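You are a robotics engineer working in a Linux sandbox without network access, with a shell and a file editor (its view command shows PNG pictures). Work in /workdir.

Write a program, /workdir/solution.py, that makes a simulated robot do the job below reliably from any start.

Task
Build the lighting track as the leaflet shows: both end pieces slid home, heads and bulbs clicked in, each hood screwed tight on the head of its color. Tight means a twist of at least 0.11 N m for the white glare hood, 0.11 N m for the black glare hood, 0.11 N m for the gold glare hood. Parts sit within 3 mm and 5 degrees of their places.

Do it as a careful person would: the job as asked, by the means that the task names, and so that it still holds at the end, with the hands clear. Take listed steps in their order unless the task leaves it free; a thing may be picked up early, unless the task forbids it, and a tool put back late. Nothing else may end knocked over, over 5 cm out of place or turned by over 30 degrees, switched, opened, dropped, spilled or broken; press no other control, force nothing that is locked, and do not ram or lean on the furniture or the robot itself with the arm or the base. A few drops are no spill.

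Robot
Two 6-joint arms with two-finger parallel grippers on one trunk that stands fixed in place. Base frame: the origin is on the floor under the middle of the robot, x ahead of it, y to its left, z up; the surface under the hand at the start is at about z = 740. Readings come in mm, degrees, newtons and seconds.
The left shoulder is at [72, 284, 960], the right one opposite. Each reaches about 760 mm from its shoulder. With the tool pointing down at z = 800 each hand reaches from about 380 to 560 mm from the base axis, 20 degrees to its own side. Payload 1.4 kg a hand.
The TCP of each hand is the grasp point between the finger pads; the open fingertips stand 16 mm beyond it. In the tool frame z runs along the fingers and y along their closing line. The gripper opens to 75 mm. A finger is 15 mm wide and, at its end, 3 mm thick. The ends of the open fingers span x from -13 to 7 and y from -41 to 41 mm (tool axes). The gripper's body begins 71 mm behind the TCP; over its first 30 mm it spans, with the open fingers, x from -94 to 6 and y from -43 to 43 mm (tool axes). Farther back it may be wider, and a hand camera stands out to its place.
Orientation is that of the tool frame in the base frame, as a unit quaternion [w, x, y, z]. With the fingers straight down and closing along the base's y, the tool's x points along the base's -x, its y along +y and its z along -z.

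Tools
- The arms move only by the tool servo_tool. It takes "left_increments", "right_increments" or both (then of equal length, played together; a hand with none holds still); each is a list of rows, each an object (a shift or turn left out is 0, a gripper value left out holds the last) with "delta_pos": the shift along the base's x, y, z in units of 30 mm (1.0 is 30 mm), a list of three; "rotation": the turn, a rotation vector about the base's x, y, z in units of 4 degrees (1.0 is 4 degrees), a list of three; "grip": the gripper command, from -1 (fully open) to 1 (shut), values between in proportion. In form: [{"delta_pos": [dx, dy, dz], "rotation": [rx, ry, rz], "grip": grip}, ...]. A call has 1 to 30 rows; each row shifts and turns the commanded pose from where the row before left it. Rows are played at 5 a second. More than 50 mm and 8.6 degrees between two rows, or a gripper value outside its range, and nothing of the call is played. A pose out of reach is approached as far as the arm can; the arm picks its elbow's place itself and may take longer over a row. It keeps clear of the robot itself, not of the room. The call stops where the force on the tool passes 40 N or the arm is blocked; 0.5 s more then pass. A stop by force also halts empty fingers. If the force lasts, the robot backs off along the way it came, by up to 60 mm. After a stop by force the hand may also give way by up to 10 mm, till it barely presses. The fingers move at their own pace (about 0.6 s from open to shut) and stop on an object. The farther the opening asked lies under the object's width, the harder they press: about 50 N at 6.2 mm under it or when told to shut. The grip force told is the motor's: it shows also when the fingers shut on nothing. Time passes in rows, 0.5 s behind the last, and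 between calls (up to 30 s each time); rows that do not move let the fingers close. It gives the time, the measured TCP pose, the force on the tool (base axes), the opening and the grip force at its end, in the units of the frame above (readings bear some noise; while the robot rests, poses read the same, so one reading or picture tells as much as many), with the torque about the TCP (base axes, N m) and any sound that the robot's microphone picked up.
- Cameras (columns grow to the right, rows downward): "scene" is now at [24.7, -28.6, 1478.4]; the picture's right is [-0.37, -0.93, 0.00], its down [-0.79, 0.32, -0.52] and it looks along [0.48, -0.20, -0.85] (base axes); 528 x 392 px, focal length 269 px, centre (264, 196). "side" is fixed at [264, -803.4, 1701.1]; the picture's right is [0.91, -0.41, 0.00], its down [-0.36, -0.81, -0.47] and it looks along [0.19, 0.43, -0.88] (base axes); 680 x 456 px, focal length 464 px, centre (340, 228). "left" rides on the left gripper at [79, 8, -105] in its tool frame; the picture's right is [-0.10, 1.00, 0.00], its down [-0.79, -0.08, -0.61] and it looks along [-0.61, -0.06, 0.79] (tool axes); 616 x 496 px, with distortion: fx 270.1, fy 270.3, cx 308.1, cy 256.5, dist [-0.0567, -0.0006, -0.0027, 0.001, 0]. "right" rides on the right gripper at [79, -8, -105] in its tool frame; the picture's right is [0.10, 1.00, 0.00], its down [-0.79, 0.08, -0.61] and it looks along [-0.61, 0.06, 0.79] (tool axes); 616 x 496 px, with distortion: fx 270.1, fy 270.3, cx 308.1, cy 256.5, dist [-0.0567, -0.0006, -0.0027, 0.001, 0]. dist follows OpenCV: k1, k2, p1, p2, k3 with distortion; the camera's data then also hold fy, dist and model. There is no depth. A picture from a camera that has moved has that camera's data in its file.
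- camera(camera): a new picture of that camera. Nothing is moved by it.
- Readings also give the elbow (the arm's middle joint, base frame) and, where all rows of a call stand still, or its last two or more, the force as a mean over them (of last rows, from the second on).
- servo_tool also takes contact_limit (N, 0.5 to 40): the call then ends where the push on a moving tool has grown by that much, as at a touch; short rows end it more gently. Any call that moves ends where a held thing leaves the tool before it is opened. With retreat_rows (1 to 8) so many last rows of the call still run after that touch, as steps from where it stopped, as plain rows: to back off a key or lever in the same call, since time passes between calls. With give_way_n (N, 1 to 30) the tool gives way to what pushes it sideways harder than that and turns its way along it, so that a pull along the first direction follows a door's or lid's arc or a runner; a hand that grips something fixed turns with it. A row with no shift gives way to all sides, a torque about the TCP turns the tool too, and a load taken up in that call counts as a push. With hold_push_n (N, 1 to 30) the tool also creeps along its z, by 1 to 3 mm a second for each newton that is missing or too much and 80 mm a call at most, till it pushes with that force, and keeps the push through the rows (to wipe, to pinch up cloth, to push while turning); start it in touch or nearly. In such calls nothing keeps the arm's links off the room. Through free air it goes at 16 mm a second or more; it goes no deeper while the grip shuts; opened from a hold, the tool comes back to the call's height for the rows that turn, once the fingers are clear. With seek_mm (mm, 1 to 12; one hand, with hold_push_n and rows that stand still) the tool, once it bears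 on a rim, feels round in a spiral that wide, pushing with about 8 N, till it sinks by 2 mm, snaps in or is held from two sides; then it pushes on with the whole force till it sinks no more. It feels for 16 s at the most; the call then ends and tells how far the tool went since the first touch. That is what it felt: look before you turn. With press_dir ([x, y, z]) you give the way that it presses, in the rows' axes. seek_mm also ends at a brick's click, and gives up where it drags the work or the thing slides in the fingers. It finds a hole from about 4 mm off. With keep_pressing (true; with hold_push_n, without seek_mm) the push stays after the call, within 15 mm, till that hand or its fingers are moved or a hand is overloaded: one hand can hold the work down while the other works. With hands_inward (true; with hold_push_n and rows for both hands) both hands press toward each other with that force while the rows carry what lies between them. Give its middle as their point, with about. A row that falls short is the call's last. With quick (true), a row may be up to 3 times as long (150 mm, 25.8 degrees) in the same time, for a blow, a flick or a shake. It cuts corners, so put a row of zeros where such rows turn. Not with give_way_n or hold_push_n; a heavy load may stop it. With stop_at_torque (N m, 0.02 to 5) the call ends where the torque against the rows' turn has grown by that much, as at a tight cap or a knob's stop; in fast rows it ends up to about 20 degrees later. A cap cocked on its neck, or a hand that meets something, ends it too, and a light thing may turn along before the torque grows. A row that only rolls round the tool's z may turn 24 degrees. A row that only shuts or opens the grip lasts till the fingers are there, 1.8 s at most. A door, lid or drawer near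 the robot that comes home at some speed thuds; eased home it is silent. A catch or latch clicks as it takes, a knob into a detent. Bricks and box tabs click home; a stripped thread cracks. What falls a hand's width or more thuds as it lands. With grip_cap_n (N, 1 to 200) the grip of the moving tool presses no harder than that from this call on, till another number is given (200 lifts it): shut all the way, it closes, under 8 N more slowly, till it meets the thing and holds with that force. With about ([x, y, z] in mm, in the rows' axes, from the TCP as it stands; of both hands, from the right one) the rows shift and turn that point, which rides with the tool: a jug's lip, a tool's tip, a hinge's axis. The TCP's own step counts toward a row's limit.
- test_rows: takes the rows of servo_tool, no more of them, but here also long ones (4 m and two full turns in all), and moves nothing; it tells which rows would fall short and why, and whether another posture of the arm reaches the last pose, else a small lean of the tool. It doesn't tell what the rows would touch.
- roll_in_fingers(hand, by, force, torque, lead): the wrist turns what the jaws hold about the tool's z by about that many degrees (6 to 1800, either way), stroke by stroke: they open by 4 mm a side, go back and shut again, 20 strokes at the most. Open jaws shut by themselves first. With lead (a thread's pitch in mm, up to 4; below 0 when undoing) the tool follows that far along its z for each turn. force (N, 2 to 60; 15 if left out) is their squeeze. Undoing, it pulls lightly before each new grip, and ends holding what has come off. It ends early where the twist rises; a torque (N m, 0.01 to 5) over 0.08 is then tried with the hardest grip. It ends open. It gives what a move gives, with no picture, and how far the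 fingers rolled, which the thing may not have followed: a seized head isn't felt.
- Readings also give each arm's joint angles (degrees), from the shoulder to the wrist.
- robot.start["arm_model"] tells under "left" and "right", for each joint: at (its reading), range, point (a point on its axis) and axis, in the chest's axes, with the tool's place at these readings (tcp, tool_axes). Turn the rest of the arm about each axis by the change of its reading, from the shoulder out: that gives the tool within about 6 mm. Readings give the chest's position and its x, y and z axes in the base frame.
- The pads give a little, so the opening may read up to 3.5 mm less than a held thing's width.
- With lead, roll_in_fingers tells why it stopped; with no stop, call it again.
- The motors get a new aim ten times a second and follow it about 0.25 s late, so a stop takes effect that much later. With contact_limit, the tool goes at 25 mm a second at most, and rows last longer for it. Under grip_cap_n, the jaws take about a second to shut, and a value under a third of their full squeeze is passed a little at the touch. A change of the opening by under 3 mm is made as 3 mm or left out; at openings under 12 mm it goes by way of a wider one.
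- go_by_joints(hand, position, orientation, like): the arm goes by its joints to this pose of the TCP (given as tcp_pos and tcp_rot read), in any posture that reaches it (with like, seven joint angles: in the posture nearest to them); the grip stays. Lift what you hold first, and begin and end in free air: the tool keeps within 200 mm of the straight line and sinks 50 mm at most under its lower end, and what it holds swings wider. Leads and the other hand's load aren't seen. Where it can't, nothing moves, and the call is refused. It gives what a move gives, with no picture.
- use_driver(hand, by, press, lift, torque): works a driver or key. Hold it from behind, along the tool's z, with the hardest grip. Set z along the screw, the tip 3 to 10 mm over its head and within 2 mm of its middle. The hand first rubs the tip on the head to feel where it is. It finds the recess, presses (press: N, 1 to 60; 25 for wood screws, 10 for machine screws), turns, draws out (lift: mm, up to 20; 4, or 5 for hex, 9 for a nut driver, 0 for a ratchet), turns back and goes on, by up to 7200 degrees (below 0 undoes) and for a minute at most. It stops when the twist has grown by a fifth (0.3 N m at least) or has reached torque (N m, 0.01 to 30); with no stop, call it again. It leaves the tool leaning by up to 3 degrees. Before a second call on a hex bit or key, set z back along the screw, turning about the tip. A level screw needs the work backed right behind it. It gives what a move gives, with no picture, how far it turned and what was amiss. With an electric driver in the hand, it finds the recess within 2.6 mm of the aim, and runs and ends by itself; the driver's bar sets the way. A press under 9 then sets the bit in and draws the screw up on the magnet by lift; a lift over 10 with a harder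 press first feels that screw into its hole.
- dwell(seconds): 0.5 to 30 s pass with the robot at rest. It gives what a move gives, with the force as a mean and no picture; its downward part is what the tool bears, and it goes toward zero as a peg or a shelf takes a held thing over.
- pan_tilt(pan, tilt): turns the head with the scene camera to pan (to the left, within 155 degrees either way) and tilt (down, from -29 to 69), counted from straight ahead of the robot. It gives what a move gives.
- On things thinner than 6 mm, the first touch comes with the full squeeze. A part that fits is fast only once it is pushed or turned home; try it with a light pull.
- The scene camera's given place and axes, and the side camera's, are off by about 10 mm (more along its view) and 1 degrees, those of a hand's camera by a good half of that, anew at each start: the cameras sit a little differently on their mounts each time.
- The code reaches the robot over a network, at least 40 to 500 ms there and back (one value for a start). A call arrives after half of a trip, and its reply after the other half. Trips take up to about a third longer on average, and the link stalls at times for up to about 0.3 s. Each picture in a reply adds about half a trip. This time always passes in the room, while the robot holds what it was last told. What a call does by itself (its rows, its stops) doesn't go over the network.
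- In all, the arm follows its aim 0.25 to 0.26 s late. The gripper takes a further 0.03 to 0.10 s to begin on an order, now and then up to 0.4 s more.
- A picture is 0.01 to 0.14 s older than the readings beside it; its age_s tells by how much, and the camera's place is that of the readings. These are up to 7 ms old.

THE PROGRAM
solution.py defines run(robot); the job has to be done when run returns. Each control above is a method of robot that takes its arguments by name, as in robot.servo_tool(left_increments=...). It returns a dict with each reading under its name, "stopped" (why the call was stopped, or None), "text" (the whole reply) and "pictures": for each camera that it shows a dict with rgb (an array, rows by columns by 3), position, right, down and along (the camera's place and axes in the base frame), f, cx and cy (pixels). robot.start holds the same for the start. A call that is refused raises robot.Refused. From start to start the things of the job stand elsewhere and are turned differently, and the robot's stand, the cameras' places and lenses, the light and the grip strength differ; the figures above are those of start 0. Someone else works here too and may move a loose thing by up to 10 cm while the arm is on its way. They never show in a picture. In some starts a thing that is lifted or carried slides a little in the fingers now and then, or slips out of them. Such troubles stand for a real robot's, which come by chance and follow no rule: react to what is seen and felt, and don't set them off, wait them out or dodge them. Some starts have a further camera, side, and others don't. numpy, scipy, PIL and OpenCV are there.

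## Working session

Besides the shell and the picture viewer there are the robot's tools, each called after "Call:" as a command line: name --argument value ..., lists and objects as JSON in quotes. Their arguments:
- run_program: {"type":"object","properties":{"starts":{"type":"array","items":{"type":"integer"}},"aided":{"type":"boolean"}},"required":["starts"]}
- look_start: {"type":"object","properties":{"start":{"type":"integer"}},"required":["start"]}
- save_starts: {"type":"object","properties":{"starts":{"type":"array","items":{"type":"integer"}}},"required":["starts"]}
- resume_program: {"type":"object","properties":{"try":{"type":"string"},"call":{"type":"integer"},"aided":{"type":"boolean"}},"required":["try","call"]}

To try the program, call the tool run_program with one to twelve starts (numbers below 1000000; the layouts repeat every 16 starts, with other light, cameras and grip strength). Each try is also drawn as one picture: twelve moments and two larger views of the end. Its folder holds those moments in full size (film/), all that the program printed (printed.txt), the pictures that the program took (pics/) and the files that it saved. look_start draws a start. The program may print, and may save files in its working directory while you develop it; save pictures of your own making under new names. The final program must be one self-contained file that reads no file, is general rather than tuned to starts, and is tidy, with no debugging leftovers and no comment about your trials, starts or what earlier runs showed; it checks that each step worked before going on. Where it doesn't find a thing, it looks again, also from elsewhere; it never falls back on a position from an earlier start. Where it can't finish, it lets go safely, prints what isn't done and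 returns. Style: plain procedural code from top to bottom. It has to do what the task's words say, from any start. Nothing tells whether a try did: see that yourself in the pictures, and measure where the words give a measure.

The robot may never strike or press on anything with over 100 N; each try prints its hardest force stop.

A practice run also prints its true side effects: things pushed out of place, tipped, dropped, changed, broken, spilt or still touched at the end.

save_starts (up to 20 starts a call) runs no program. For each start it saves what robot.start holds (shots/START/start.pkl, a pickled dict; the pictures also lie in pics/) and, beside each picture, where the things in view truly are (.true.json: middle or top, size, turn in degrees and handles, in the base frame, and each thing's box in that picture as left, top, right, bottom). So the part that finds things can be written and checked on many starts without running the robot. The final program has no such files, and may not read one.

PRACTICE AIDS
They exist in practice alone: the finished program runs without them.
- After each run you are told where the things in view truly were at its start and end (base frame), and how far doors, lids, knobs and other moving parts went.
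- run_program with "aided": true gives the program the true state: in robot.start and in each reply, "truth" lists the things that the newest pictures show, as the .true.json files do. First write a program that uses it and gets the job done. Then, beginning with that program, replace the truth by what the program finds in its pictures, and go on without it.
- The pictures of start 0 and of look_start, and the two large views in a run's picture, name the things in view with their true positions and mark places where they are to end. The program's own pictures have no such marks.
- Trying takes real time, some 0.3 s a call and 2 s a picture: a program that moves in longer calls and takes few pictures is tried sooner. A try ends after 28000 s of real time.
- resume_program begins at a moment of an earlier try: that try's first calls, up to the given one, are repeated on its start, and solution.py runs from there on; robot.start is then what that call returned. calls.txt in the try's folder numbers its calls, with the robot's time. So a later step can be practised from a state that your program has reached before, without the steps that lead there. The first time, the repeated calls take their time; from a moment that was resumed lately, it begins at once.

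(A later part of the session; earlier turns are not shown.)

View /workdir/pics/a.png

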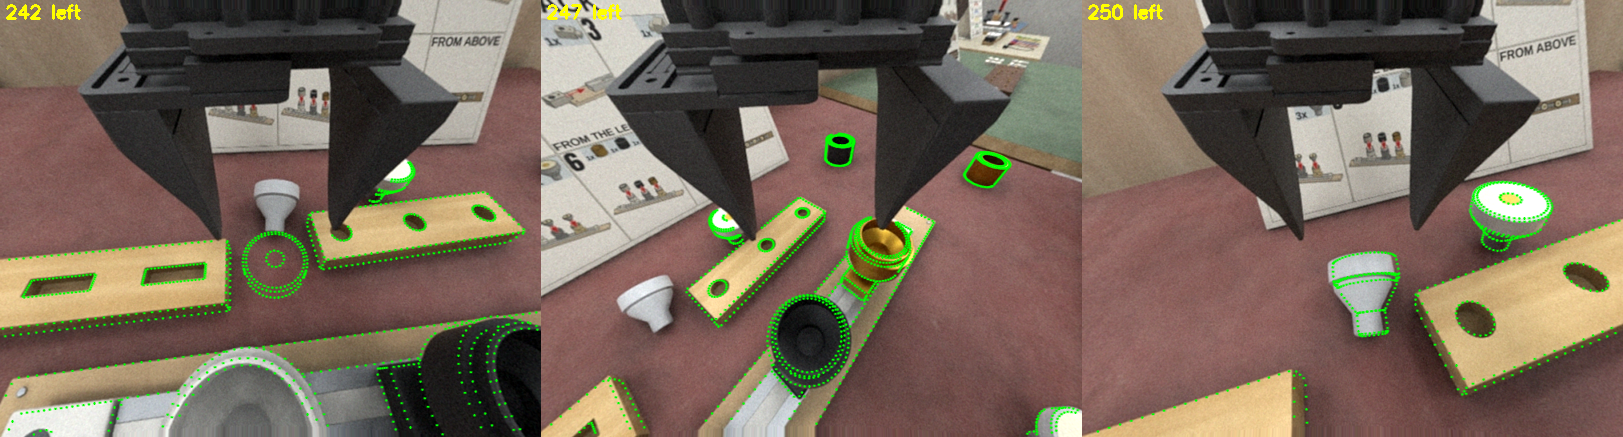

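```bash
cd /workdir; wc -l src/*.py; cat dev/build.sh; cat src/s01_geometry.py src/s02_shapes.py
```

```text
   224 src/s01_geometry.py
   168 src/s02_shapes.py
   253 src/s03_vision.py
   124 src/s04_calibration.py
   317 src/s05_motion.py
   172 src/s06_survey.py
   203 src/s07_finding.py
   216 src/s08_planning.py
   181 src/s09_handling.py
   209 src/s10_fitting.py
   103 src/s11_job.py
  2170 total
#!/bin/bash
# build.sh [extra files]
cd /workdir; cat src/s[0-9]*.py > solution.py; for f in "$@"; do cat dev/$f >> solution.py; done; python -m py_compile solution.py && wc -l solution.py
"""Builds the lighting track: both end pieces, three heads, three bulbs and three hoods.

Lengths are in mm and angles in degrees. Poses are 4x4 matrices, often stacked.
The work frame has the table top at z = TABLE and is tied to the track. Each arm is
calibrated against the track through its own camera before anything is touched.
"""
import cv2
import numpy as np
from scipy import fft
from scipy.optimize import least_squares
from scipy.spatial import ConvexHull
from scipy.spatial.transform import Rotation

TABLE = 740.0
HANDS = ('left', 'right')
SIDE = {'left': 1, 'right': -1}
COLOURS = ('white', 'black', 'gold')   # order of the heads from the left, as in the leaflet
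RANDOM = np.random.default_rng(0)


# ---------------------------------------------------------------- poses

def shift(x, y, z):
    x, y, z = np.broadcast_arrays(x, y, z)
    T = np.zeros(x.shape + (4, 4)) + np.eye(4)
    T[..., :3, 3] = np.stack([x, y, z], -1)
    return T


def offset(v):
    return shift(*np.moveaxis(np.asarray(v, float), -1, 0))


def turn(axis, angle):
    a = np.radians(angle)
    i, j = (axis + 1) % 3, (axis + 2) % 3
    T = np.zeros(np.shape(a) + (4, 4)) + np.eye(4)
    T[..., i, i] = T[..., j, j] = np.cos(a)
    T[..., j, i] = np.sin(a)
    T[..., i, j] = -np.sin(a)
    return T


def rx(angle):
    return turn(0, angle)


def ry(angle):
    return turn(1, angle)


def rz(angle):
    return turn(2, angle)


def pose(R, p):
    T = offset(p)
    T[..., :3, :3] = R
    return T


def place(T):
    return T[..., :3, 3]


def inverse(T):
    R = np.swapaxes(T[..., :3, :3], -1, -2)
    return pose(R, -(R @ place(T)[..., None])[..., 0])


def apply(T, points):
    points = np.asarray(points, float)
    if points.ndim == 1:
        return T[..., :3, :3] @ points + place(T)
    return points @ np.swapaxes(T[..., :3, :3], -1, -2) + place(T)[..., None, :]


def length(v):
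    return np.linalg.norm(v, axis=-1)


def unit(v):
    v = np.asarray(v, float)
    return v / np.maximum(length(v), 1e-12)[..., None]


def nudged(T, step):
    """T shifted by step[:3] and turned about its own origin by the rotation vector step[3:]."""
    step = np.asarray(step, float)
    R = Rotation.from_rotvec(np.radians(step[..., 3:]).reshape(-1, 3)).as_matrix().reshape(step.shape[:-1] + (3, 3))
    return pose(R @ T[..., :3, :3], place(T) + step[..., :3])


def turned_about(point, rotation):
    """The motion that turns by a rotation vector about a point."""
    rotation = np.asarray(rotation, float)
    return nudged(offset(point), np.concatenate([0 * rotation, rotation], -1)) @ offset(np.negative(point))


def between(A, B):
    """The step that nudges A onto B."""
    R = B[..., :3, :3] @ np.swapaxes(A[..., :3, :3], -1, -2)
    vector = Rotation.from_matrix(R.reshape(-1, 3, 3)).as_rotvec().reshape(R.shape[:-2] + (3,))
    return np.concatenate([place(B) - place(A), np.degrees(vector)], -1)


def angle_between(a, b):
    return np.degrees(np.arccos(np.clip((unit(a) * unit(b)).sum(-1), -1, 1)))


def grid(*axes):
    """All combinations of the given values, as one flat array for each axis."""
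    return [a.ravel() for a in np.meshgrid(*axes, indexing='ij')]


DOWN = ry(180)   # fingers straight down, closing along y


# ---------------------------------------------------------------- arm kinematics

JOINT_LOW = np.array([-148, -88, 20, -88, 2, -118.0])
JOINT_HIGH = np.array([173, 118, 175, 88, 178, 118.0])
UPPER_ARM, FOREARM, CRANK = 264.0, np.hypot(245, 60), np.degrees(np.arctan2(60, 245))
WRIST_TO_TOOL = shift(-44, 0, -166.3) @ DOWN
SAG = np.array([0, 0.04, 0.1, 0.3, 1.0, 3.0])   # usual give of the joints, degrees per N m


def shoulder(hand):
    return np.array([60, 300 * SIDE[hand], 960.0])


def arm_frames(hand, q):
    """The frames of the six joints and of the tool."""
    s, q = SIDE[hand], np.moveaxis(q, -1, 0)
    frames = [offset(shoulder(hand)) @ rz(-s * q[0])]
    for link in (shift(20, 0, 0) @ ry(q[1]), shift(0, 0, UPPER_ARM) @ ry(q[2] - 90), shift(245, 0, 60) @ ry(q[3] - 90),
                 shift(0, 0, -74) @ rx(s * (q[4] - 90)), rz(s * q[5]), WRIST_TO_TOOL):
        frames.append(frames[-1] @ link)
    return frames


def nominal_tool(hand, q):
    return arm_frames(hand, q)[-1]


def stretch(elbow):
    """The distance from the shoulder's joint to the wrist's at this angle of the elbow."""
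    return np.sqrt(UPPER_ARM ** 2 + FOREARM ** 2 + 2 * UPPER_ARM * FOREARM * np.cos(np.radians(elbow - CRANK)))


def nominal_joints(hand, T):
    """Joint angles for a tool pose; each millimetre out of reach takes the elbow a degree below its range."""
    s, W = SIDE[hand], T @ inverse(WRIST_TO_TOOL)
    w = place(W) - shoulder(hand)
    swing = np.degrees(np.arctan2(w[..., 1], w[..., 0]))
    M = rz(-swing) @ W
    pitch = np.arctan2(M[..., 0, 2], M[..., 2, 2])
    out = np.hypot(w[..., 0], w[..., 1]) - 20 + 74 * np.sin(pitch)
    up = w[..., 2] + 74 * np.cos(pitch)
    reach = np.minimum(np.hypot(out, up), stretch(JOINT_LOW[2]))
    bend = np.arccos(np.clip((reach ** 2 - UPPER_ARM ** 2 - FOREARM ** 2) / (2 * UPPER_ARM * FOREARM), -1, 1))
    upper = np.degrees(np.arctan2(out, up) - np.arctan2(FOREARM * np.sin(bend), UPPER_ARM + FOREARM * np.cos(bend)))
    elbow = np.degrees(bend) + CRANK
    return np.stack([-s * swing, upper, elbow + reach - np.hypot(out, up), np.degrees(pitch) + 180 - upper - elbow,
                     90 + s * np.degrees(np.arcsin(np.clip(-M[..., 1, 2], -1, 1))),
                     s * np.degrees(np.arctan2(M[..., 1, 0], M[..., 1, 1]))], -1)


def joint_axes(hand, frames):
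    s = SIDE[hand]
    return [sign * frame[..., :3, axis] for frame, axis, sign in zip(frames, (2, 1, 1, 1, 0, 2), (-s, 1, 1, 1, s, s))]


def gravity_torques(hand, q):
    frames = arm_frames(hand, q)
    p = [place(f) for f in frames]
    masses = [(1.3, (p[1] + p[2]) / 2, 1), (1.0, (p[2] + p[3]) / 2, 2), (0.45, (p[3] + p[4]) / 2, 3),
              (0.4, p[4], 4), (0.7, apply(frames[6], [-38, 0, -95]), 5)]
    torques = []
    for j, axis in enumerate(joint_axes(hand, frames)):
        moment = sum(9.81e-3 * kg * (centre - p[j]) for kg, centre, last in masses if last >= j)
        torques.append(moment[..., 0] * axis[..., 1] - moment[..., 1] * axis[..., 0])
    return np.stack(torques, -1)


def joint_torques(hand, q, force):
    """The joints' torques (N m) that make the tool bear on something with this force (N)."""
    frames = arm_frames(hand, q)
    return np.stack([(np.cross(place(frames[6]) - place(frame), force) * axis).sum(-1) / 1000
                     for frame, axis in zip(frames, joint_axes(hand, frames))], -1)


# An arm's errors: its base (0:6), its joints' zeros (6:12), their give (12:18) and its camera's mount (18:24).

def arm_base(hand, errors):
    T = offset(shoulder(hand))
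    return nudged(T, errors[..., :6]) @ inverse(T)


def true_tool(hand, q, errors):
    bent = q + errors[..., 6:12] + (SAG + errors[..., 12:18]) * gravity_torques(hand, q)
    return arm_base(hand, errors) @ nominal_tool(hand, bent)


def true_joints(hand, T, errors):
    """The joint readings at which the tool truly stands at T."""
    q = nominal_joints(hand, inverse(arm_base(hand, errors)) @ T) - errors[6:12]
    return q - (SAG + errors[12:18]) * gravity_torques(hand, within_limits(q))


def camera_mount(hand, errors):
    s = SIDE[hand]
    axes = [[-0.0975 * s, -0.7885, -0.6073], [0.9952, -0.0772 * s, -0.0595 * s], [0, -0.6102, 0.7922]]
    return nudged(pose(Rotation.from_matrix(axes).as_matrix(), [78.9, 8 * s, -104.5]), errors[..., 18:24])


def joint_margin(q):
    """How far the joints are from their limits; a nearly stretched elbow counts by the reach that is left."""
    reach_left = stretch(JOINT_LOW[2]) - stretch(np.maximum(q[..., 2], JOINT_LOW[2]))
    return np.minimum(np.minimum(q - JOINT_LOW, JOINT_HIGH - q).min(-1), reach_left / 1.2)


def within_limits(q, margin=0.5):
    return np.clip(q, JOINT_LOW + margin, JOINT_HIGH - margin)


# ---------------------------------------------------------------- shapes
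# A model is a list of convex solids and flat marks. Each row of its edges holds a point,
# the edge's direction, the normals of the two faces that meet there, and their rounding.

EDGE_STEP = 3.0
UP = (0, 0, 1.0)


def line_edge(a, b, n1, n2, rounding=0.0, step=EDGE_STEP):
    a, b = np.asarray(a, float), np.asarray(b, float)
    count = max(2, int(length(b - a) / step))
    t = (np.arange(count)[:, None] + 0.5) / count
    return np.hstack([a + t * (b - a), np.tile(np.r_[unit(b - a), n1, n2, rounding], (count, 1))])


def ring_edge(r, z, n1, n2, x=0.0):
    a = np.linspace(0, 2 * np.pi, max(8, int(2 * np.pi * r / EDGE_STEP)), endpoint=False)
    c, s, one = np.cos(a), np.sin(a), np.ones(len(a))
    return np.c_[x + r * c, r * s, z * one, -s, c, 0 * one,
                 n1[0] * c, n1[0] * s, n1[1] * one, n2[0] * c, n2[0] * s, n2[1] * one, 0 * one]


def box(x0, x1, y0, y1, z0, z1, tone, rounding=0.0, step=EDGE_STEP):
    ends = np.array([[x0, y0, z0], [x1, y1, z1]], float)
    core = ends + [[rounding], [-rounding]]
    edges = []
    for k, u, v in zip(*grid((0, 1, 2), (0, 1), (0, 1))):
        i, j = (k + 1) % 3, (k + 2) % 3
        line = core.copy()
        line[:, i], line[:, j] = core[u, i], core[v, j]
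        edges.append(line_edge(*line, np.eye(3)[i] * (2 * u - 1), np.eye(3)[j] * (2 * v - 1), rounding, step))
    planes = np.c_[np.vstack([-np.eye(3), np.eye(3)]), np.r_[-ends[0], ends[1]] - 0.4 * rounding]
    return dict(edges=np.vstack(edges), hull=np.stack(grid(*ends.T), -1), planes=planes, cones=[], tone=tone)


def lathe(profile, tone):
    """A convex solid turned about z; the profile lists (radius, z) from the bottom up."""
    p = np.array(profile, float)
    d = np.diff(p, axis=0)
    normals = np.vstack([[0, -1], unit(np.c_[d[:, 1], -d[:, 0]]), [0, 1]])
    a = np.arange(16) * np.pi / 8
    c, s = np.cos(a), np.sin(a)
    planes = [np.c_[n[0] * c, n[0] * s, n[1] + 0 * c, 0.98 * n[0] * r + n[1] * z + 0 * c]
              for (r, z), n in zip(p, normals[1:-1])]
    return dict(edges=np.vstack([ring_edge(r, z, normals[i], normals[i + 1]) for i, (r, z) in enumerate(p)]),
                hull=np.vstack([np.c_[r * c, r * s, z + 0 * c] for r, z in p]),
                planes=np.vstack(planes + [[0, 0, -1, -p[0, 1]], [0, 0, 1, p[-1, 1]]]),
                cones=[np.r_[p[i], p[i + 1], normals[i + 1]] for i in range(len(d))], tone=tone)


def wedge(corners, tone='black'):
    return dict(edges=np.zeros((0, 13)), hull=np.array(corners, float), cones=[], tone=tone,
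                planes=np.unique(ConvexHull(corners).equations.round(6), axis=0) * [1, 1, 1, -1])


def faceted(corners, tone):
    """A wedge whose edges show."""
    solid = wedge(corners, tone)
    planes, corners = solid['planes'], solid['hull']
    on = abs(corners @ planes[:, :3].T - planes[:, 3]) < 1e-3
    edges = [line_edge(*corners[on[:, i] & on[:, j]], planes[i, :3], planes[j, :3])
             for i in range(len(planes)) for j in range(i) if (on[:, i] & on[:, j]).sum() == 2]
    return {**solid, 'edges': np.vstack(edges)}


def slot_mark(x, y, half_x, half_y, z, tone):
    c = np.array([(x + i * half_x, y + j * half_y, z) for i, j in ((-1, -1), (1, -1), (1, 1), (-1, 1))])
    sides = [line_edge(c[i - 1], c[i], UP, UP, step=min(EDGE_STEP, length(c[i] - c[i - 1]) / 8.5)) for i in range(4)]
    return dict(edges=np.vstack(sides), facing=1, tone=tone)


def disc_mark(r, z, tone, x=0.0, facing=1):
    return dict(edges=ring_edge(r, z, (0, facing), (0, facing), x), facing=facing, tone=tone)


def model(solids, marks=()):
    hull = np.vstack([s['hull'] for s in solids])
    return dict(solids=solids, marks=marks, hull=hull, radius=length(hull).max(),
                edges=np.vstack([s['edges'] for s in [*solids, *marks]]),
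                cones=np.array([c for s in solids for c in s['cones']]).reshape(-1, 6),
                planes=np.vstack([s['planes'] for s in solids]),
                first=np.cumsum([0] + [len(s['planes']) for s in solids[:-1]]))


TRACK_TOP, BOARD_TOP, TRACK_HALF, SLOT_PITCH = 32.0, 12.0, 190.0, 110.0


def tongue(root, tip):
    """An end piece's tongue, which is bevelled at its tip."""
    sections = ((root, 0), (tip - 1.7 * np.sign(tip), 0), (tip, 1.5))
    return faceted([(x, a * (14.1 - less), b * (6.1 - less) - 3) for x, less in sections for a in (1, -1) for b in (-1, 1)], 'white')


def make_model(kind, colour='white'):
    if kind == 'track':
        return model([box(-37.5, 37.5, -280, 280, 0, BOARD_TOP, 'wood', step=6),
                      box(-18, 18, -TRACK_HALF, TRACK_HALF, BOARD_TOP, TRACK_TOP, 'white', step=6)],
                     [slot_mark(0, k * SLOT_PITCH, 6.9, 25.3, TRACK_TOP, 'black') for k in (-1, 0, 1)])
    if kind == 'head block':
        return model([box(-140, 140, -30, 30, -11, 11, 'wood', step=6)],
                     [slot_mark(95 * k, 0, 26.35, 7.25, 11, 'any') for k in (-1, 0, 1)])
    if kind == 'bulb block':
        return model([box(-105, 105, -27.5, 27.5, -11, 11, 'wood', step=6)],
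                     [disc_mark(10.4, 11, 'any', 80 * k) for k in (-1, 0, 1)])
    if kind == 'leaflet':
        stand = [(x, y, z) for x in (-208, 208) for y, z in ((-146, -3), (146, -3), (-63, -173))]
        return model([box(-210, 210, -148, 148, -2, 0, 'white', step=8), wedge(stand, 'white')])
    if kind == 'feed':
        return model([box(-36, 20.2, -18, 18, -13, 13, 'white', 2), tongue(20.2, 36)],
                     [disc_mark(8.9, 13.2, 'any', -15.6), disc_mark(3, 13.3, 'any', 8.1)])
    if kind == 'cap':
        return model([box(-3.1, 19, -18, 18, -13, 13, 'white', 2), tongue(-3.1, -19)])
    if kind == 'head':
        return model([box(-25, 25, -5.85, 5.85, -44.5, -34, 'black'), box(-31, 31, -16.1, 16.1, -34, -13.6, colour, 2),
                      lathe([(7, -13.6), (7, 3.9)], colour), lathe([(24.8, 3.9), (29, 7.9), (29, 36.1)], colour),
                      lathe([(24.9, 36.1), (24.9, 44.5)], colour)], [disc_mark(22.8, 44.5, 'any' if colour == 'white' else colour)])
    if kind == 'bulb':
        return model([lathe([(8.8, -25.5), (10.1, -24.1), (10.1, -11.3)], 'white'),
                      lathe([(10.1, -11.3), (22.6, 6.4), (22.6, 10.4)], 'white'), lathe([(25, 10.4), (25, 24.6)], 'white')],
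                     [disc_mark(22.5, 25.4, 'white'), disc_mark(6.9, 25.6, 'gold')])
    return model([lathe([(29, -23), (29, 23)], colour)], [disc_mark(22.2, 23, 'any'), disc_mark(25, -23, 'any', facing=-1)])


def gripper_model(width):
    """The fingers and the gripper's body, in the tool frame."""
    solids = [box(-94, 9, -width / 2 - 28, width / 2 + 28, -200, -56, 'black', step=200)]
    tip = [(6.6, 0, 16), (6.6, 2.6, 16), (-5, 0, 16), (-5, 2.6, 16)]
    knee = [(6.6, 0, -13), (6.6, 7.8, -13), (-29, 0, -13), (-29, 7.8, -13)]
    root = [(7, 0, -57), (7, 26, -57), (-70, 0, -57), (-70, 26, -57)]
    for s in (1, -1):
        solids += [wedge((np.array(c) + [0, width / 2, 0]) * [1, s, 1]) for c in (tip + knee, knee + root)]
    return model(solids)


def gap(shape, points):
    """How far points (in the model's frame) lie outside the model; never more than the true distance."""
    beyond = points.astype(np.float32) @ shape['planes'][:, :3].T.astype(np.float32) - shape['planes'][:, 3].astype(np.float32)
    return np.maximum.reduceat(beyond, shape['first'], axis=-1).min(-1)


def hidden(shape, eye, points, grow=0.0):
    """Which points the model hides from the eye, all in the model's frame."""
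    distance, normals = length(points - eye), shape['planes'][:, :3]
    slope = unit(points - eye) @ normals.T
    slope[abs(slope) < 1e-9] = 1e-9
    t = (shape['planes'][:, 3] + grow - normals @ eye) / slope
    enter = np.maximum.reduceat(np.where(slope < 0, t, 0), shape['first'], axis=1)
    leave = np.minimum.reduceat(np.where(slope > 0, t, 1e9), shape['first'], axis=1)
    return (enter + 1 < np.minimum(leave, distance[:, None])).any(1)


def outline(shape, eye):
    """Points and directions of the edges and contours that face the eye, in the model's frame."""
    e = shape['edges']
    n1, n2, ray = e[:, 6:9], e[:, 9:12], unit(eye - e[:, :3])
    a, b = (n1 * ray).sum(1), (n2 * ray).sum(1)
    out = unit(np.where(((a > 0) != (b > 0))[:, None], n1 * abs(b)[:, None] + n2 * abs(a)[:, None], n1 + n2))
    rows = [np.c_[e[:, :3] + out * e[:, 12:], e[:, 3:6]][np.maximum(a, b) > 0.08]]
    for r0, z0, r1, z1, nr, nz in shape['cones']:
        cosine = (r0 - nz * (eye[2] - z0) / nr) / max(np.hypot(eye[0], eye[1]), 1e-6)
        if abs(cosine) < 0.97:
            for bearing in np.arctan2(eye[1], eye[0]) + np.array([1, -1]) * np.arccos(cosine):
                u = np.array([np.cos(bearing), np.sin(bearing), 0])
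                rows.append(line_edge(r0 * u + [0, 0, z0], r1 * u + [0, 0, z1], UP, UP)[:, :6])
    rows = np.vstack(rows)
    return rows[:, :3], rows[:, 3:]
```

```bash
cd /workdir; cat src/s05_motion.py
```

```text
# ---------------------------------------------------------------- clearance

OPEN = 75.0
FAR = 40.0   # clearances are not told apart beyond this
CHEST = model([box(-250, 175, -430, 430, TABLE, 868, 'black', step=200)])
HAND_POINTS = {}


def hand_points(hand, width):
    """Points on the fingers and balls round the rest of the hand: rows of x, y, z, radius in the tool frame."""
    key = (hand, round(width))
    if key not in HAND_POINTS:
        rows = []
        for z in (16, 8, 0, -10, -20, -32, -45, -58):
            back = np.interp(z, (-58, 13, 16), (-72, -6.5, -5))
            thick = np.interp(z, (-58, -13, 16), (27, 7.7, 2.6))
            for x in np.linspace(back, 6.6, int((6.6 - back) / 11) + 2):
                rows += [(x, s * (width / 2 + y), z, 0) for s in (1, -1) for y in (0, thick)]
        rows += [(x, s * (width / 2 + y), -58, 3) for x in (-81, -70) for s in (1, -1) for y in (3, 26)]
        half = max(36, width / 2 + 18)
        rows += [(x, y, -76, 11) for x in np.linspace(-85, -2, 6) for y in np.linspace(-half, half, 7)]
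        rows += [(-44, 0, z, 34) for z in (-105, -135, -165, -195)]
        rows += [(x, 4 * SIDE[hand], -114, 10) for x in (0, 15, 30, 45, 60)]
        HAND_POINTS[key] = np.array(rows)
    camera = apply(camera_mount(hand, ARM[hand]['errors']), np.stack(grid((-15, 0, 15), (-9, 0, 9), (-3, -19)), -1))
    return np.vstack([HAND_POINTS[key], np.pad(camera, ((0, 0), (0, 1)), constant_values=5)]).astype(np.float32)


def skin(shape):
    """Points all over a model, as rows of x, y, z, 0."""
    if 'skin' not in shape:
        rows = [shape['edges'][::3, :3]]
        a = np.arange(16) * np.pi / 8
        for r0, z0, r1, z1, _, _ in shape['cones']:
            rows += [np.c_[r * np.cos(a), r * np.sin(a), z + 0 * a] for r, z in np.linspace((r0, z0), (r1, z1), 4)[1:-1]]
        shape['skin'] = np.pad(np.vstack(rows), ((0, 0), (0, 1))).astype(np.float32)
    return shape['skin']


def room(poses, balls, obstacles, floor=TABLE):
    """For each pose, the least clearance of the balls that ride on it from the floor and from the obstacles."""
    points, radii = balls[:, :3], balls[:, 3]
    least = np.minimum((poses[:, 2, :3] @ points.T - radii).min(1) + poses[:, 2, 3] - floor, FAR)
    extent = (length(points) + radii).max()
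    for obstacle in obstacles:
        hull, local = obstacle['model']['hull'], inverse(obstacle['T']) @ poses
        middle, half = (hull.max(0) + hull.min(0)) / 2, (hull.max(0) - hull.min(0)) / 2
        near = np.nonzero((least > -15) & (length(np.maximum(abs(place(local) - middle) - half, 0)) < extent + FAR))[0]
        for first in range(0, len(near), 500):
            rows = near[first:first + 500]
            X = apply(local[rows], points)
            i, j = np.nonzero((abs(X - middle) - half).max(-1) - radii < least[rows, None])
            if len(i):
                np.minimum.at(least, rows[i], gap(obstacle['model'], X[i, j]) - radii[j])
    return least


def obstacles_for(hand, *left_out):
    return known_things(*left_out) + [dict(model=CHEST, T=arm_base(hand, ARM[hand]['errors']))]


def arm_room(hand, q):
    """For each row of joint angles, the clearance of the hand, its load and the wrist: from things, and from the cruising level."""
    arm = ARM[hand]
    balls, load = hand_points(hand, width_of(hand)), arm['load']
    if load:
        carried = skin(load['model']).copy()
        carried[:, :3] = apply(arm['hold'], carried[:, :3])
        balls = np.vstack([balls, carried])
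    bodies = [(true_tool(hand, q, arm['errors']), balls),
              (arm_base(hand, arm['errors']) @ arm_frames(hand, q)[3], np.array([[0, 0, 0, 45.0], [0, 0, -60, 40]]))]
    return np.min([[room(*body, obstacles_for(hand, load)), room(*body, [], CRUISE)] for body in bodies], 0).T


# ---------------------------------------------------------------- moving

ROBOT = {}
FRICTION = np.array([0.08, 0.22, 0.12, 0.5, 0.55, 0.45])   # how far each joint trails its aim
STIFFNESS = np.array([5.3, 5.3, 5.2, 0.215, 0.195, 0.17])   # N m for each degree that it is held behind its aim
MOST_LAG = 19.5       # a joint that is held farther behind counts as blocked
CRUISE = TABLE + 62   # journeys pass above every loose part


class Setback(Exception):
    """A step did not work out and has to be planned anew."""


def command(name, **arguments):
    try:
        reply = getattr(ROBOT['robot'], name)(**arguments)
    except ROBOT['robot'].Refused as refusal:
        raise Setback(f'{name} was refused: {refusal}') from None
    if 'left_tcp_pos' in reply:
        ROBOT['reading'] = reply
    return reply


def joints_of(hand):
    """The joint angles, worked out from the tool's reading, which is the finer one."""
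    reading = ROBOT['reading']
    w, x, y, z = reading[hand + '_tcp_rot']
    told = np.delete(np.array(reading[hand + '_joint angles'], float), 2)
    q = nominal_joints(hand, pose(Rotation.from_quat([x, y, z, w]).as_matrix(), reading[hand + '_tcp_pos']))
    return q if abs(q - told).max() < 0.5 else told


def width_of(hand):
    return float(ROBOT['reading'][hand + '_width'])


def tool_of(hand):
    return true_tool(hand, joints_of(hand), ARM[hand]['errors'])


def joints_for(hand, T):
    return true_joints(hand, T, ARM[hand]['errors'])


def reachable(hand, T):
    """Joint angles within their limits that give the pose, or all but give it."""
    q = within_limits(joints_for(hand, T))
    if length(place(true_tool(hand, q, ARM[hand]['errors'])) - place(T)).max() > 8:
        raise Setback('a pose is out of reach')
    return q


def rows_for(poses):
    steps = between(poses[:-1], poses[1:])
    return [{'delta_pos': (s[:3] / 30).tolist(), 'rotation': (s[3:] / 4).tolist()} for s in steps]


def send(hand, aims, rest=1, **options):
    """Takes the joints' aims through the given rows. Gives the last reply."""
    arm = ARM[hand]
    aims = np.vstack([joints_of(hand) + arm['lag'], within_limits(np.vstack([aims] + [aims[-1]] * rest))])
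    rows = rows_for(nominal_tool(hand, aims))
    for first in range(0, len(rows), 30):
        reply = command('servo_tool', **{hand + '_increments': rows[first:first + 30]}, **options)
        arm['heard'] += str(reply.get('heard') or '')
        if reply['stopped']:
            break
    arm['lag'] = np.zeros(6) if reply['stopped'] else aims[-1] - joints_of(hand)
    check_load(hand)
    return reply


def check_load(hand):
    """Makes sure that the fingers still stand apart by what they took."""
    arm = ARM[hand]
    thing = arm['load']
    if thing and width_of(hand) < 0.6 * arm['span']:
        thing['T'] = tool_of(hand) @ arm['hold']
        arm.update(load=None, hold=None)
        lose(thing)
        raise Setback(f'the {thing["name"]} slipped out of the fingers')


def play(hand, path, rest=1, **options):
    """Follows rows of joint angles through free air, aiming ahead by the joints' friction."""
    lag, aims = ARM[hand]['lag'], []
    for step, target in zip(np.diff(np.vstack([joints_of(hand), path]), axis=0), path):
        change = np.where(abs(step) > 0.004, np.sign(step) * FRICTION, np.clip(lag, -FRICTION, FRICTION)) - lag
        lag = lag + np.sign(change) * np.minimum(abs(change), np.maximum(0.55 * FRICTION, 0.3 * abs(change)))
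        aims.append(target + lag)
    reply = send(hand, aims, rest, **options)
    ARM[hand]['lag'] = np.clip(ARM[hand]['lag'], -FRICTION, FRICTION)
    return reply


def paced(hand, waypoints, pace):
    """Rows along a line through joint waypoints, eased in and out, at up to pace mm a row."""
    dense = np.vstack([waypoints[:1]] + [np.linspace(a, b, 13)[1:] for a, b in zip(waypoints, waypoints[1:])])
    poses = nominal_tool(hand, dense)
    steps = between(poses[:-1], poses[1:])
    effort = np.r_[0, np.cumsum(np.maximum(length(steps[:, :3]), 5.6 * length(steps[:, 3:])) + 1e-9)]
    count = int(np.ceil(effort[-1] / pace)) + 3
    speeds = np.minimum(np.minimum(np.arange(count) + 1, np.arange(count, 0, -1) * 0.6), 2)
    speeds = speeds if speeds.max() / speeds.sum() * effort[-1] <= pace * 1.1 else np.ones(count)
    marks = np.cumsum(speeds) / speeds.sum() * effort[-1]
    return np.stack([np.interp(marks, effort, column) for column in dense.T], -1)


def line_to(hand, T):
    """Joint waypoints of the straight way from where the tool is to T."""
    start = tool_of(hand)
    step = between(start, T)
    count = int(max(length(step[:3]) / 15, length(step[3:]) / 4)) + 2
    return np.vstack([joints_of(hand), reachable(hand, nudged(start, np.linspace(0, 1, count)[1:, None] * step))])


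def move_straight(hand, T, pace=20.0, **options):
    return play(hand, paced(hand, line_to(hand, T), pace), **options)


def settle(hand, T, tolerance=1.0):
    """Trims the tool onto T."""
    for _ in range(4):
        miss = between(tool_of(hand), T)
        if length(miss[:3]) < tolerance and length(miss[3:]) < 0.6 * tolerance:
            return
        force = ROBOT['reading'][hand + '_contact_force']
        if force[2] > 15 or length(force) > 24:
            raise Setback('the hand has met something')
        move_straight(hand, T, 5)


def pressing_aim(hand, T, force):
    """Joint aims beyond the pose T, at which the tool stands at T if it meets this force."""
    q = reachable(hand, T)
    torques = joint_torques(hand, q, force)
    torques /= max(abs(torques / STIFFNESS).max() / MOST_LAG, 1)
    return q + torques * (1 / STIFFNESS + SAG + ARM[hand]['errors'][12:18])


def bear(hand, T, force, rows=4):
    """Lets the tool bear on the work at T with this force (N), without its soft wrist turning aside."""
    start, aim = joints_of(hand) + ARM[hand]['lag'], pressing_aim(hand, T, force)
    step = between(nominal_tool(hand, start), nominal_tool(hand, aim))
    rows = max(rows, int(length(step[:3]) / 20) + 1, int(length(step[3:]) / 4) + 1)
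    return send(hand, np.linspace(start, aim, rows + 1)[1:])


def bear_along(hand, poses, force):
    """Like bear for a row of poses from the present one on, aiming ahead by the joints' friction."""
    aims = np.array([pressing_aim(hand, T, force) for T in poses])
    return send(hand, aims[1:] + FRICTION * np.clip(np.diff(aims, axis=0) / 0.3, -1, 1))


def loaded_tool(hand):
    """The tool's pose, allowing for how the joints give under what it bears on."""
    arm = ARM[hand]
    torques = STIFFNESS * (arm['lag'] - np.clip(arm['lag'], -FRICTION, FRICTION))
    return true_tool(hand, joints_of(hand) - (SAG + arm['errors'][12:18]) * torques, arm['errors'])


def route(hand, goal):
    """Joint waypoints to the goal that keep the hand and its load clear, or None."""
    start = joints_of(hand)
    ends = arm_room(hand, np.array([start, goal])) - [2, 5]

    def spare(waypoints, slope):
        dense = np.vstack([np.linspace(a, b, int(abs(b - a).max() / 2.5) + 2) for a, b in zip(waypoints, waypoints[1:])])
        tips = place(nominal_tool(hand, dense))
        wanted = np.minimum(ends[0] + slope * length(tips - tips[0])[:, None], ends[1] + slope * length(tips - tips[-1])[:, None])
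        return (arm_room(hand, dense) - np.minimum(wanted, 22)).min()

    def raised(q, height):
        T = true_tool(hand, q, ARM[hand]['errors'])
        inward = unit((shoulder(hand) - place(T)) * [1, 1, 0])
        options = joints_for(hand, offset(np.array([0, 0, height]) + np.arange(0, 1.6, 0.3)[:, None] * height * inward) @ T)
        return within_limits(options[np.argmax(np.minimum(joint_margin(options), 3))], 3)

    tries = [[start, goal]]
    for height in (30, 60, 100, 150):
        first, middle, last = (raised(q, height) for q in (start, (start + goal) / 2, goal))
        tries += [[start, *vias, goal] for vias in ([middle], [first], [last], [first, last])]
    for height in (40, 90) * 20:
        via = raised(within_limits((start + goal) / 2 + RANDOM.normal(0, 18, 6), 8), 100)
        tries.append([start, raised(start, height), via, raised(goal, height), goal])
    for slope in (0.15, 0.03, 0):
        for waypoints in map(np.array, tries):
            if spare(waypoints, slope) >= 0:
                return waypoints
    return None


def travel(hand, goal):
    """Takes the hand to the joint angles by a clear way, with the other hand parked."""
    other = HANDS[hand == 'left']
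    if not ARM[other]['parked'] and not ARM[hand].get('parking'):
        park(other)
    ARM[hand]['parked'] = False
    for _ in range(3):
        waypoints = route(hand, goal)
        if waypoints is None:
            raise Setback('no clear way')
        reply = play(hand, paced(hand, waypoints, 30 if ARM[hand]['load'] else 40), rest=2)
        if ARM[hand]['load'] and reply['stopped']:
            raise Setback(f'stopped on the way: {reply["stopped"]}')
        if abs(joints_of(hand) - goal).max() < 2.5:
            return
    raise Setback('the arm does not get there')


def park(hand):
    """Swings the arm out to its own side, clear of the other arm and of the head camera's sight."""
    ARM[hand]['parking'] = True
    try:
        travel(hand, nominal_joints(hand, shift(150, 580 * SIDE[hand], 1010) @ rz(72 * SIDE[hand]) @ DOWN))
    finally:
        ARM[hand]['parking'] = False
    ARM[hand]['parked'] = True


def set_grip(hand, width):
    grip = float(np.clip(1 - 2 * width / OPEN, -1, 1))
    command('servo_tool', **{hand + '_increments': [{'grip': grip}]})


def look(hand):
    view = make_view(command('camera', camera=hand)['pictures'][hand], hand)
    view.update(q=joints_of(hand), width=width_of(hand))
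    pose_view(view)
    sort_tones(view)
    return view


def look_from_head(pan=0):
    command('pan_tilt', pan=pan, tilt=55)
    view = make_view(command('camera', camera='scene')['pictures']['scene'], 'scene')
    covered = np.zeros(view['inside'].shape, np.uint8)
    paint(covered, view, CHEST, np.eye(4), {'black': 1})
    view['clear'] = view['inside'] & (covered == 0)
    sort_tones(view)
    return view
```

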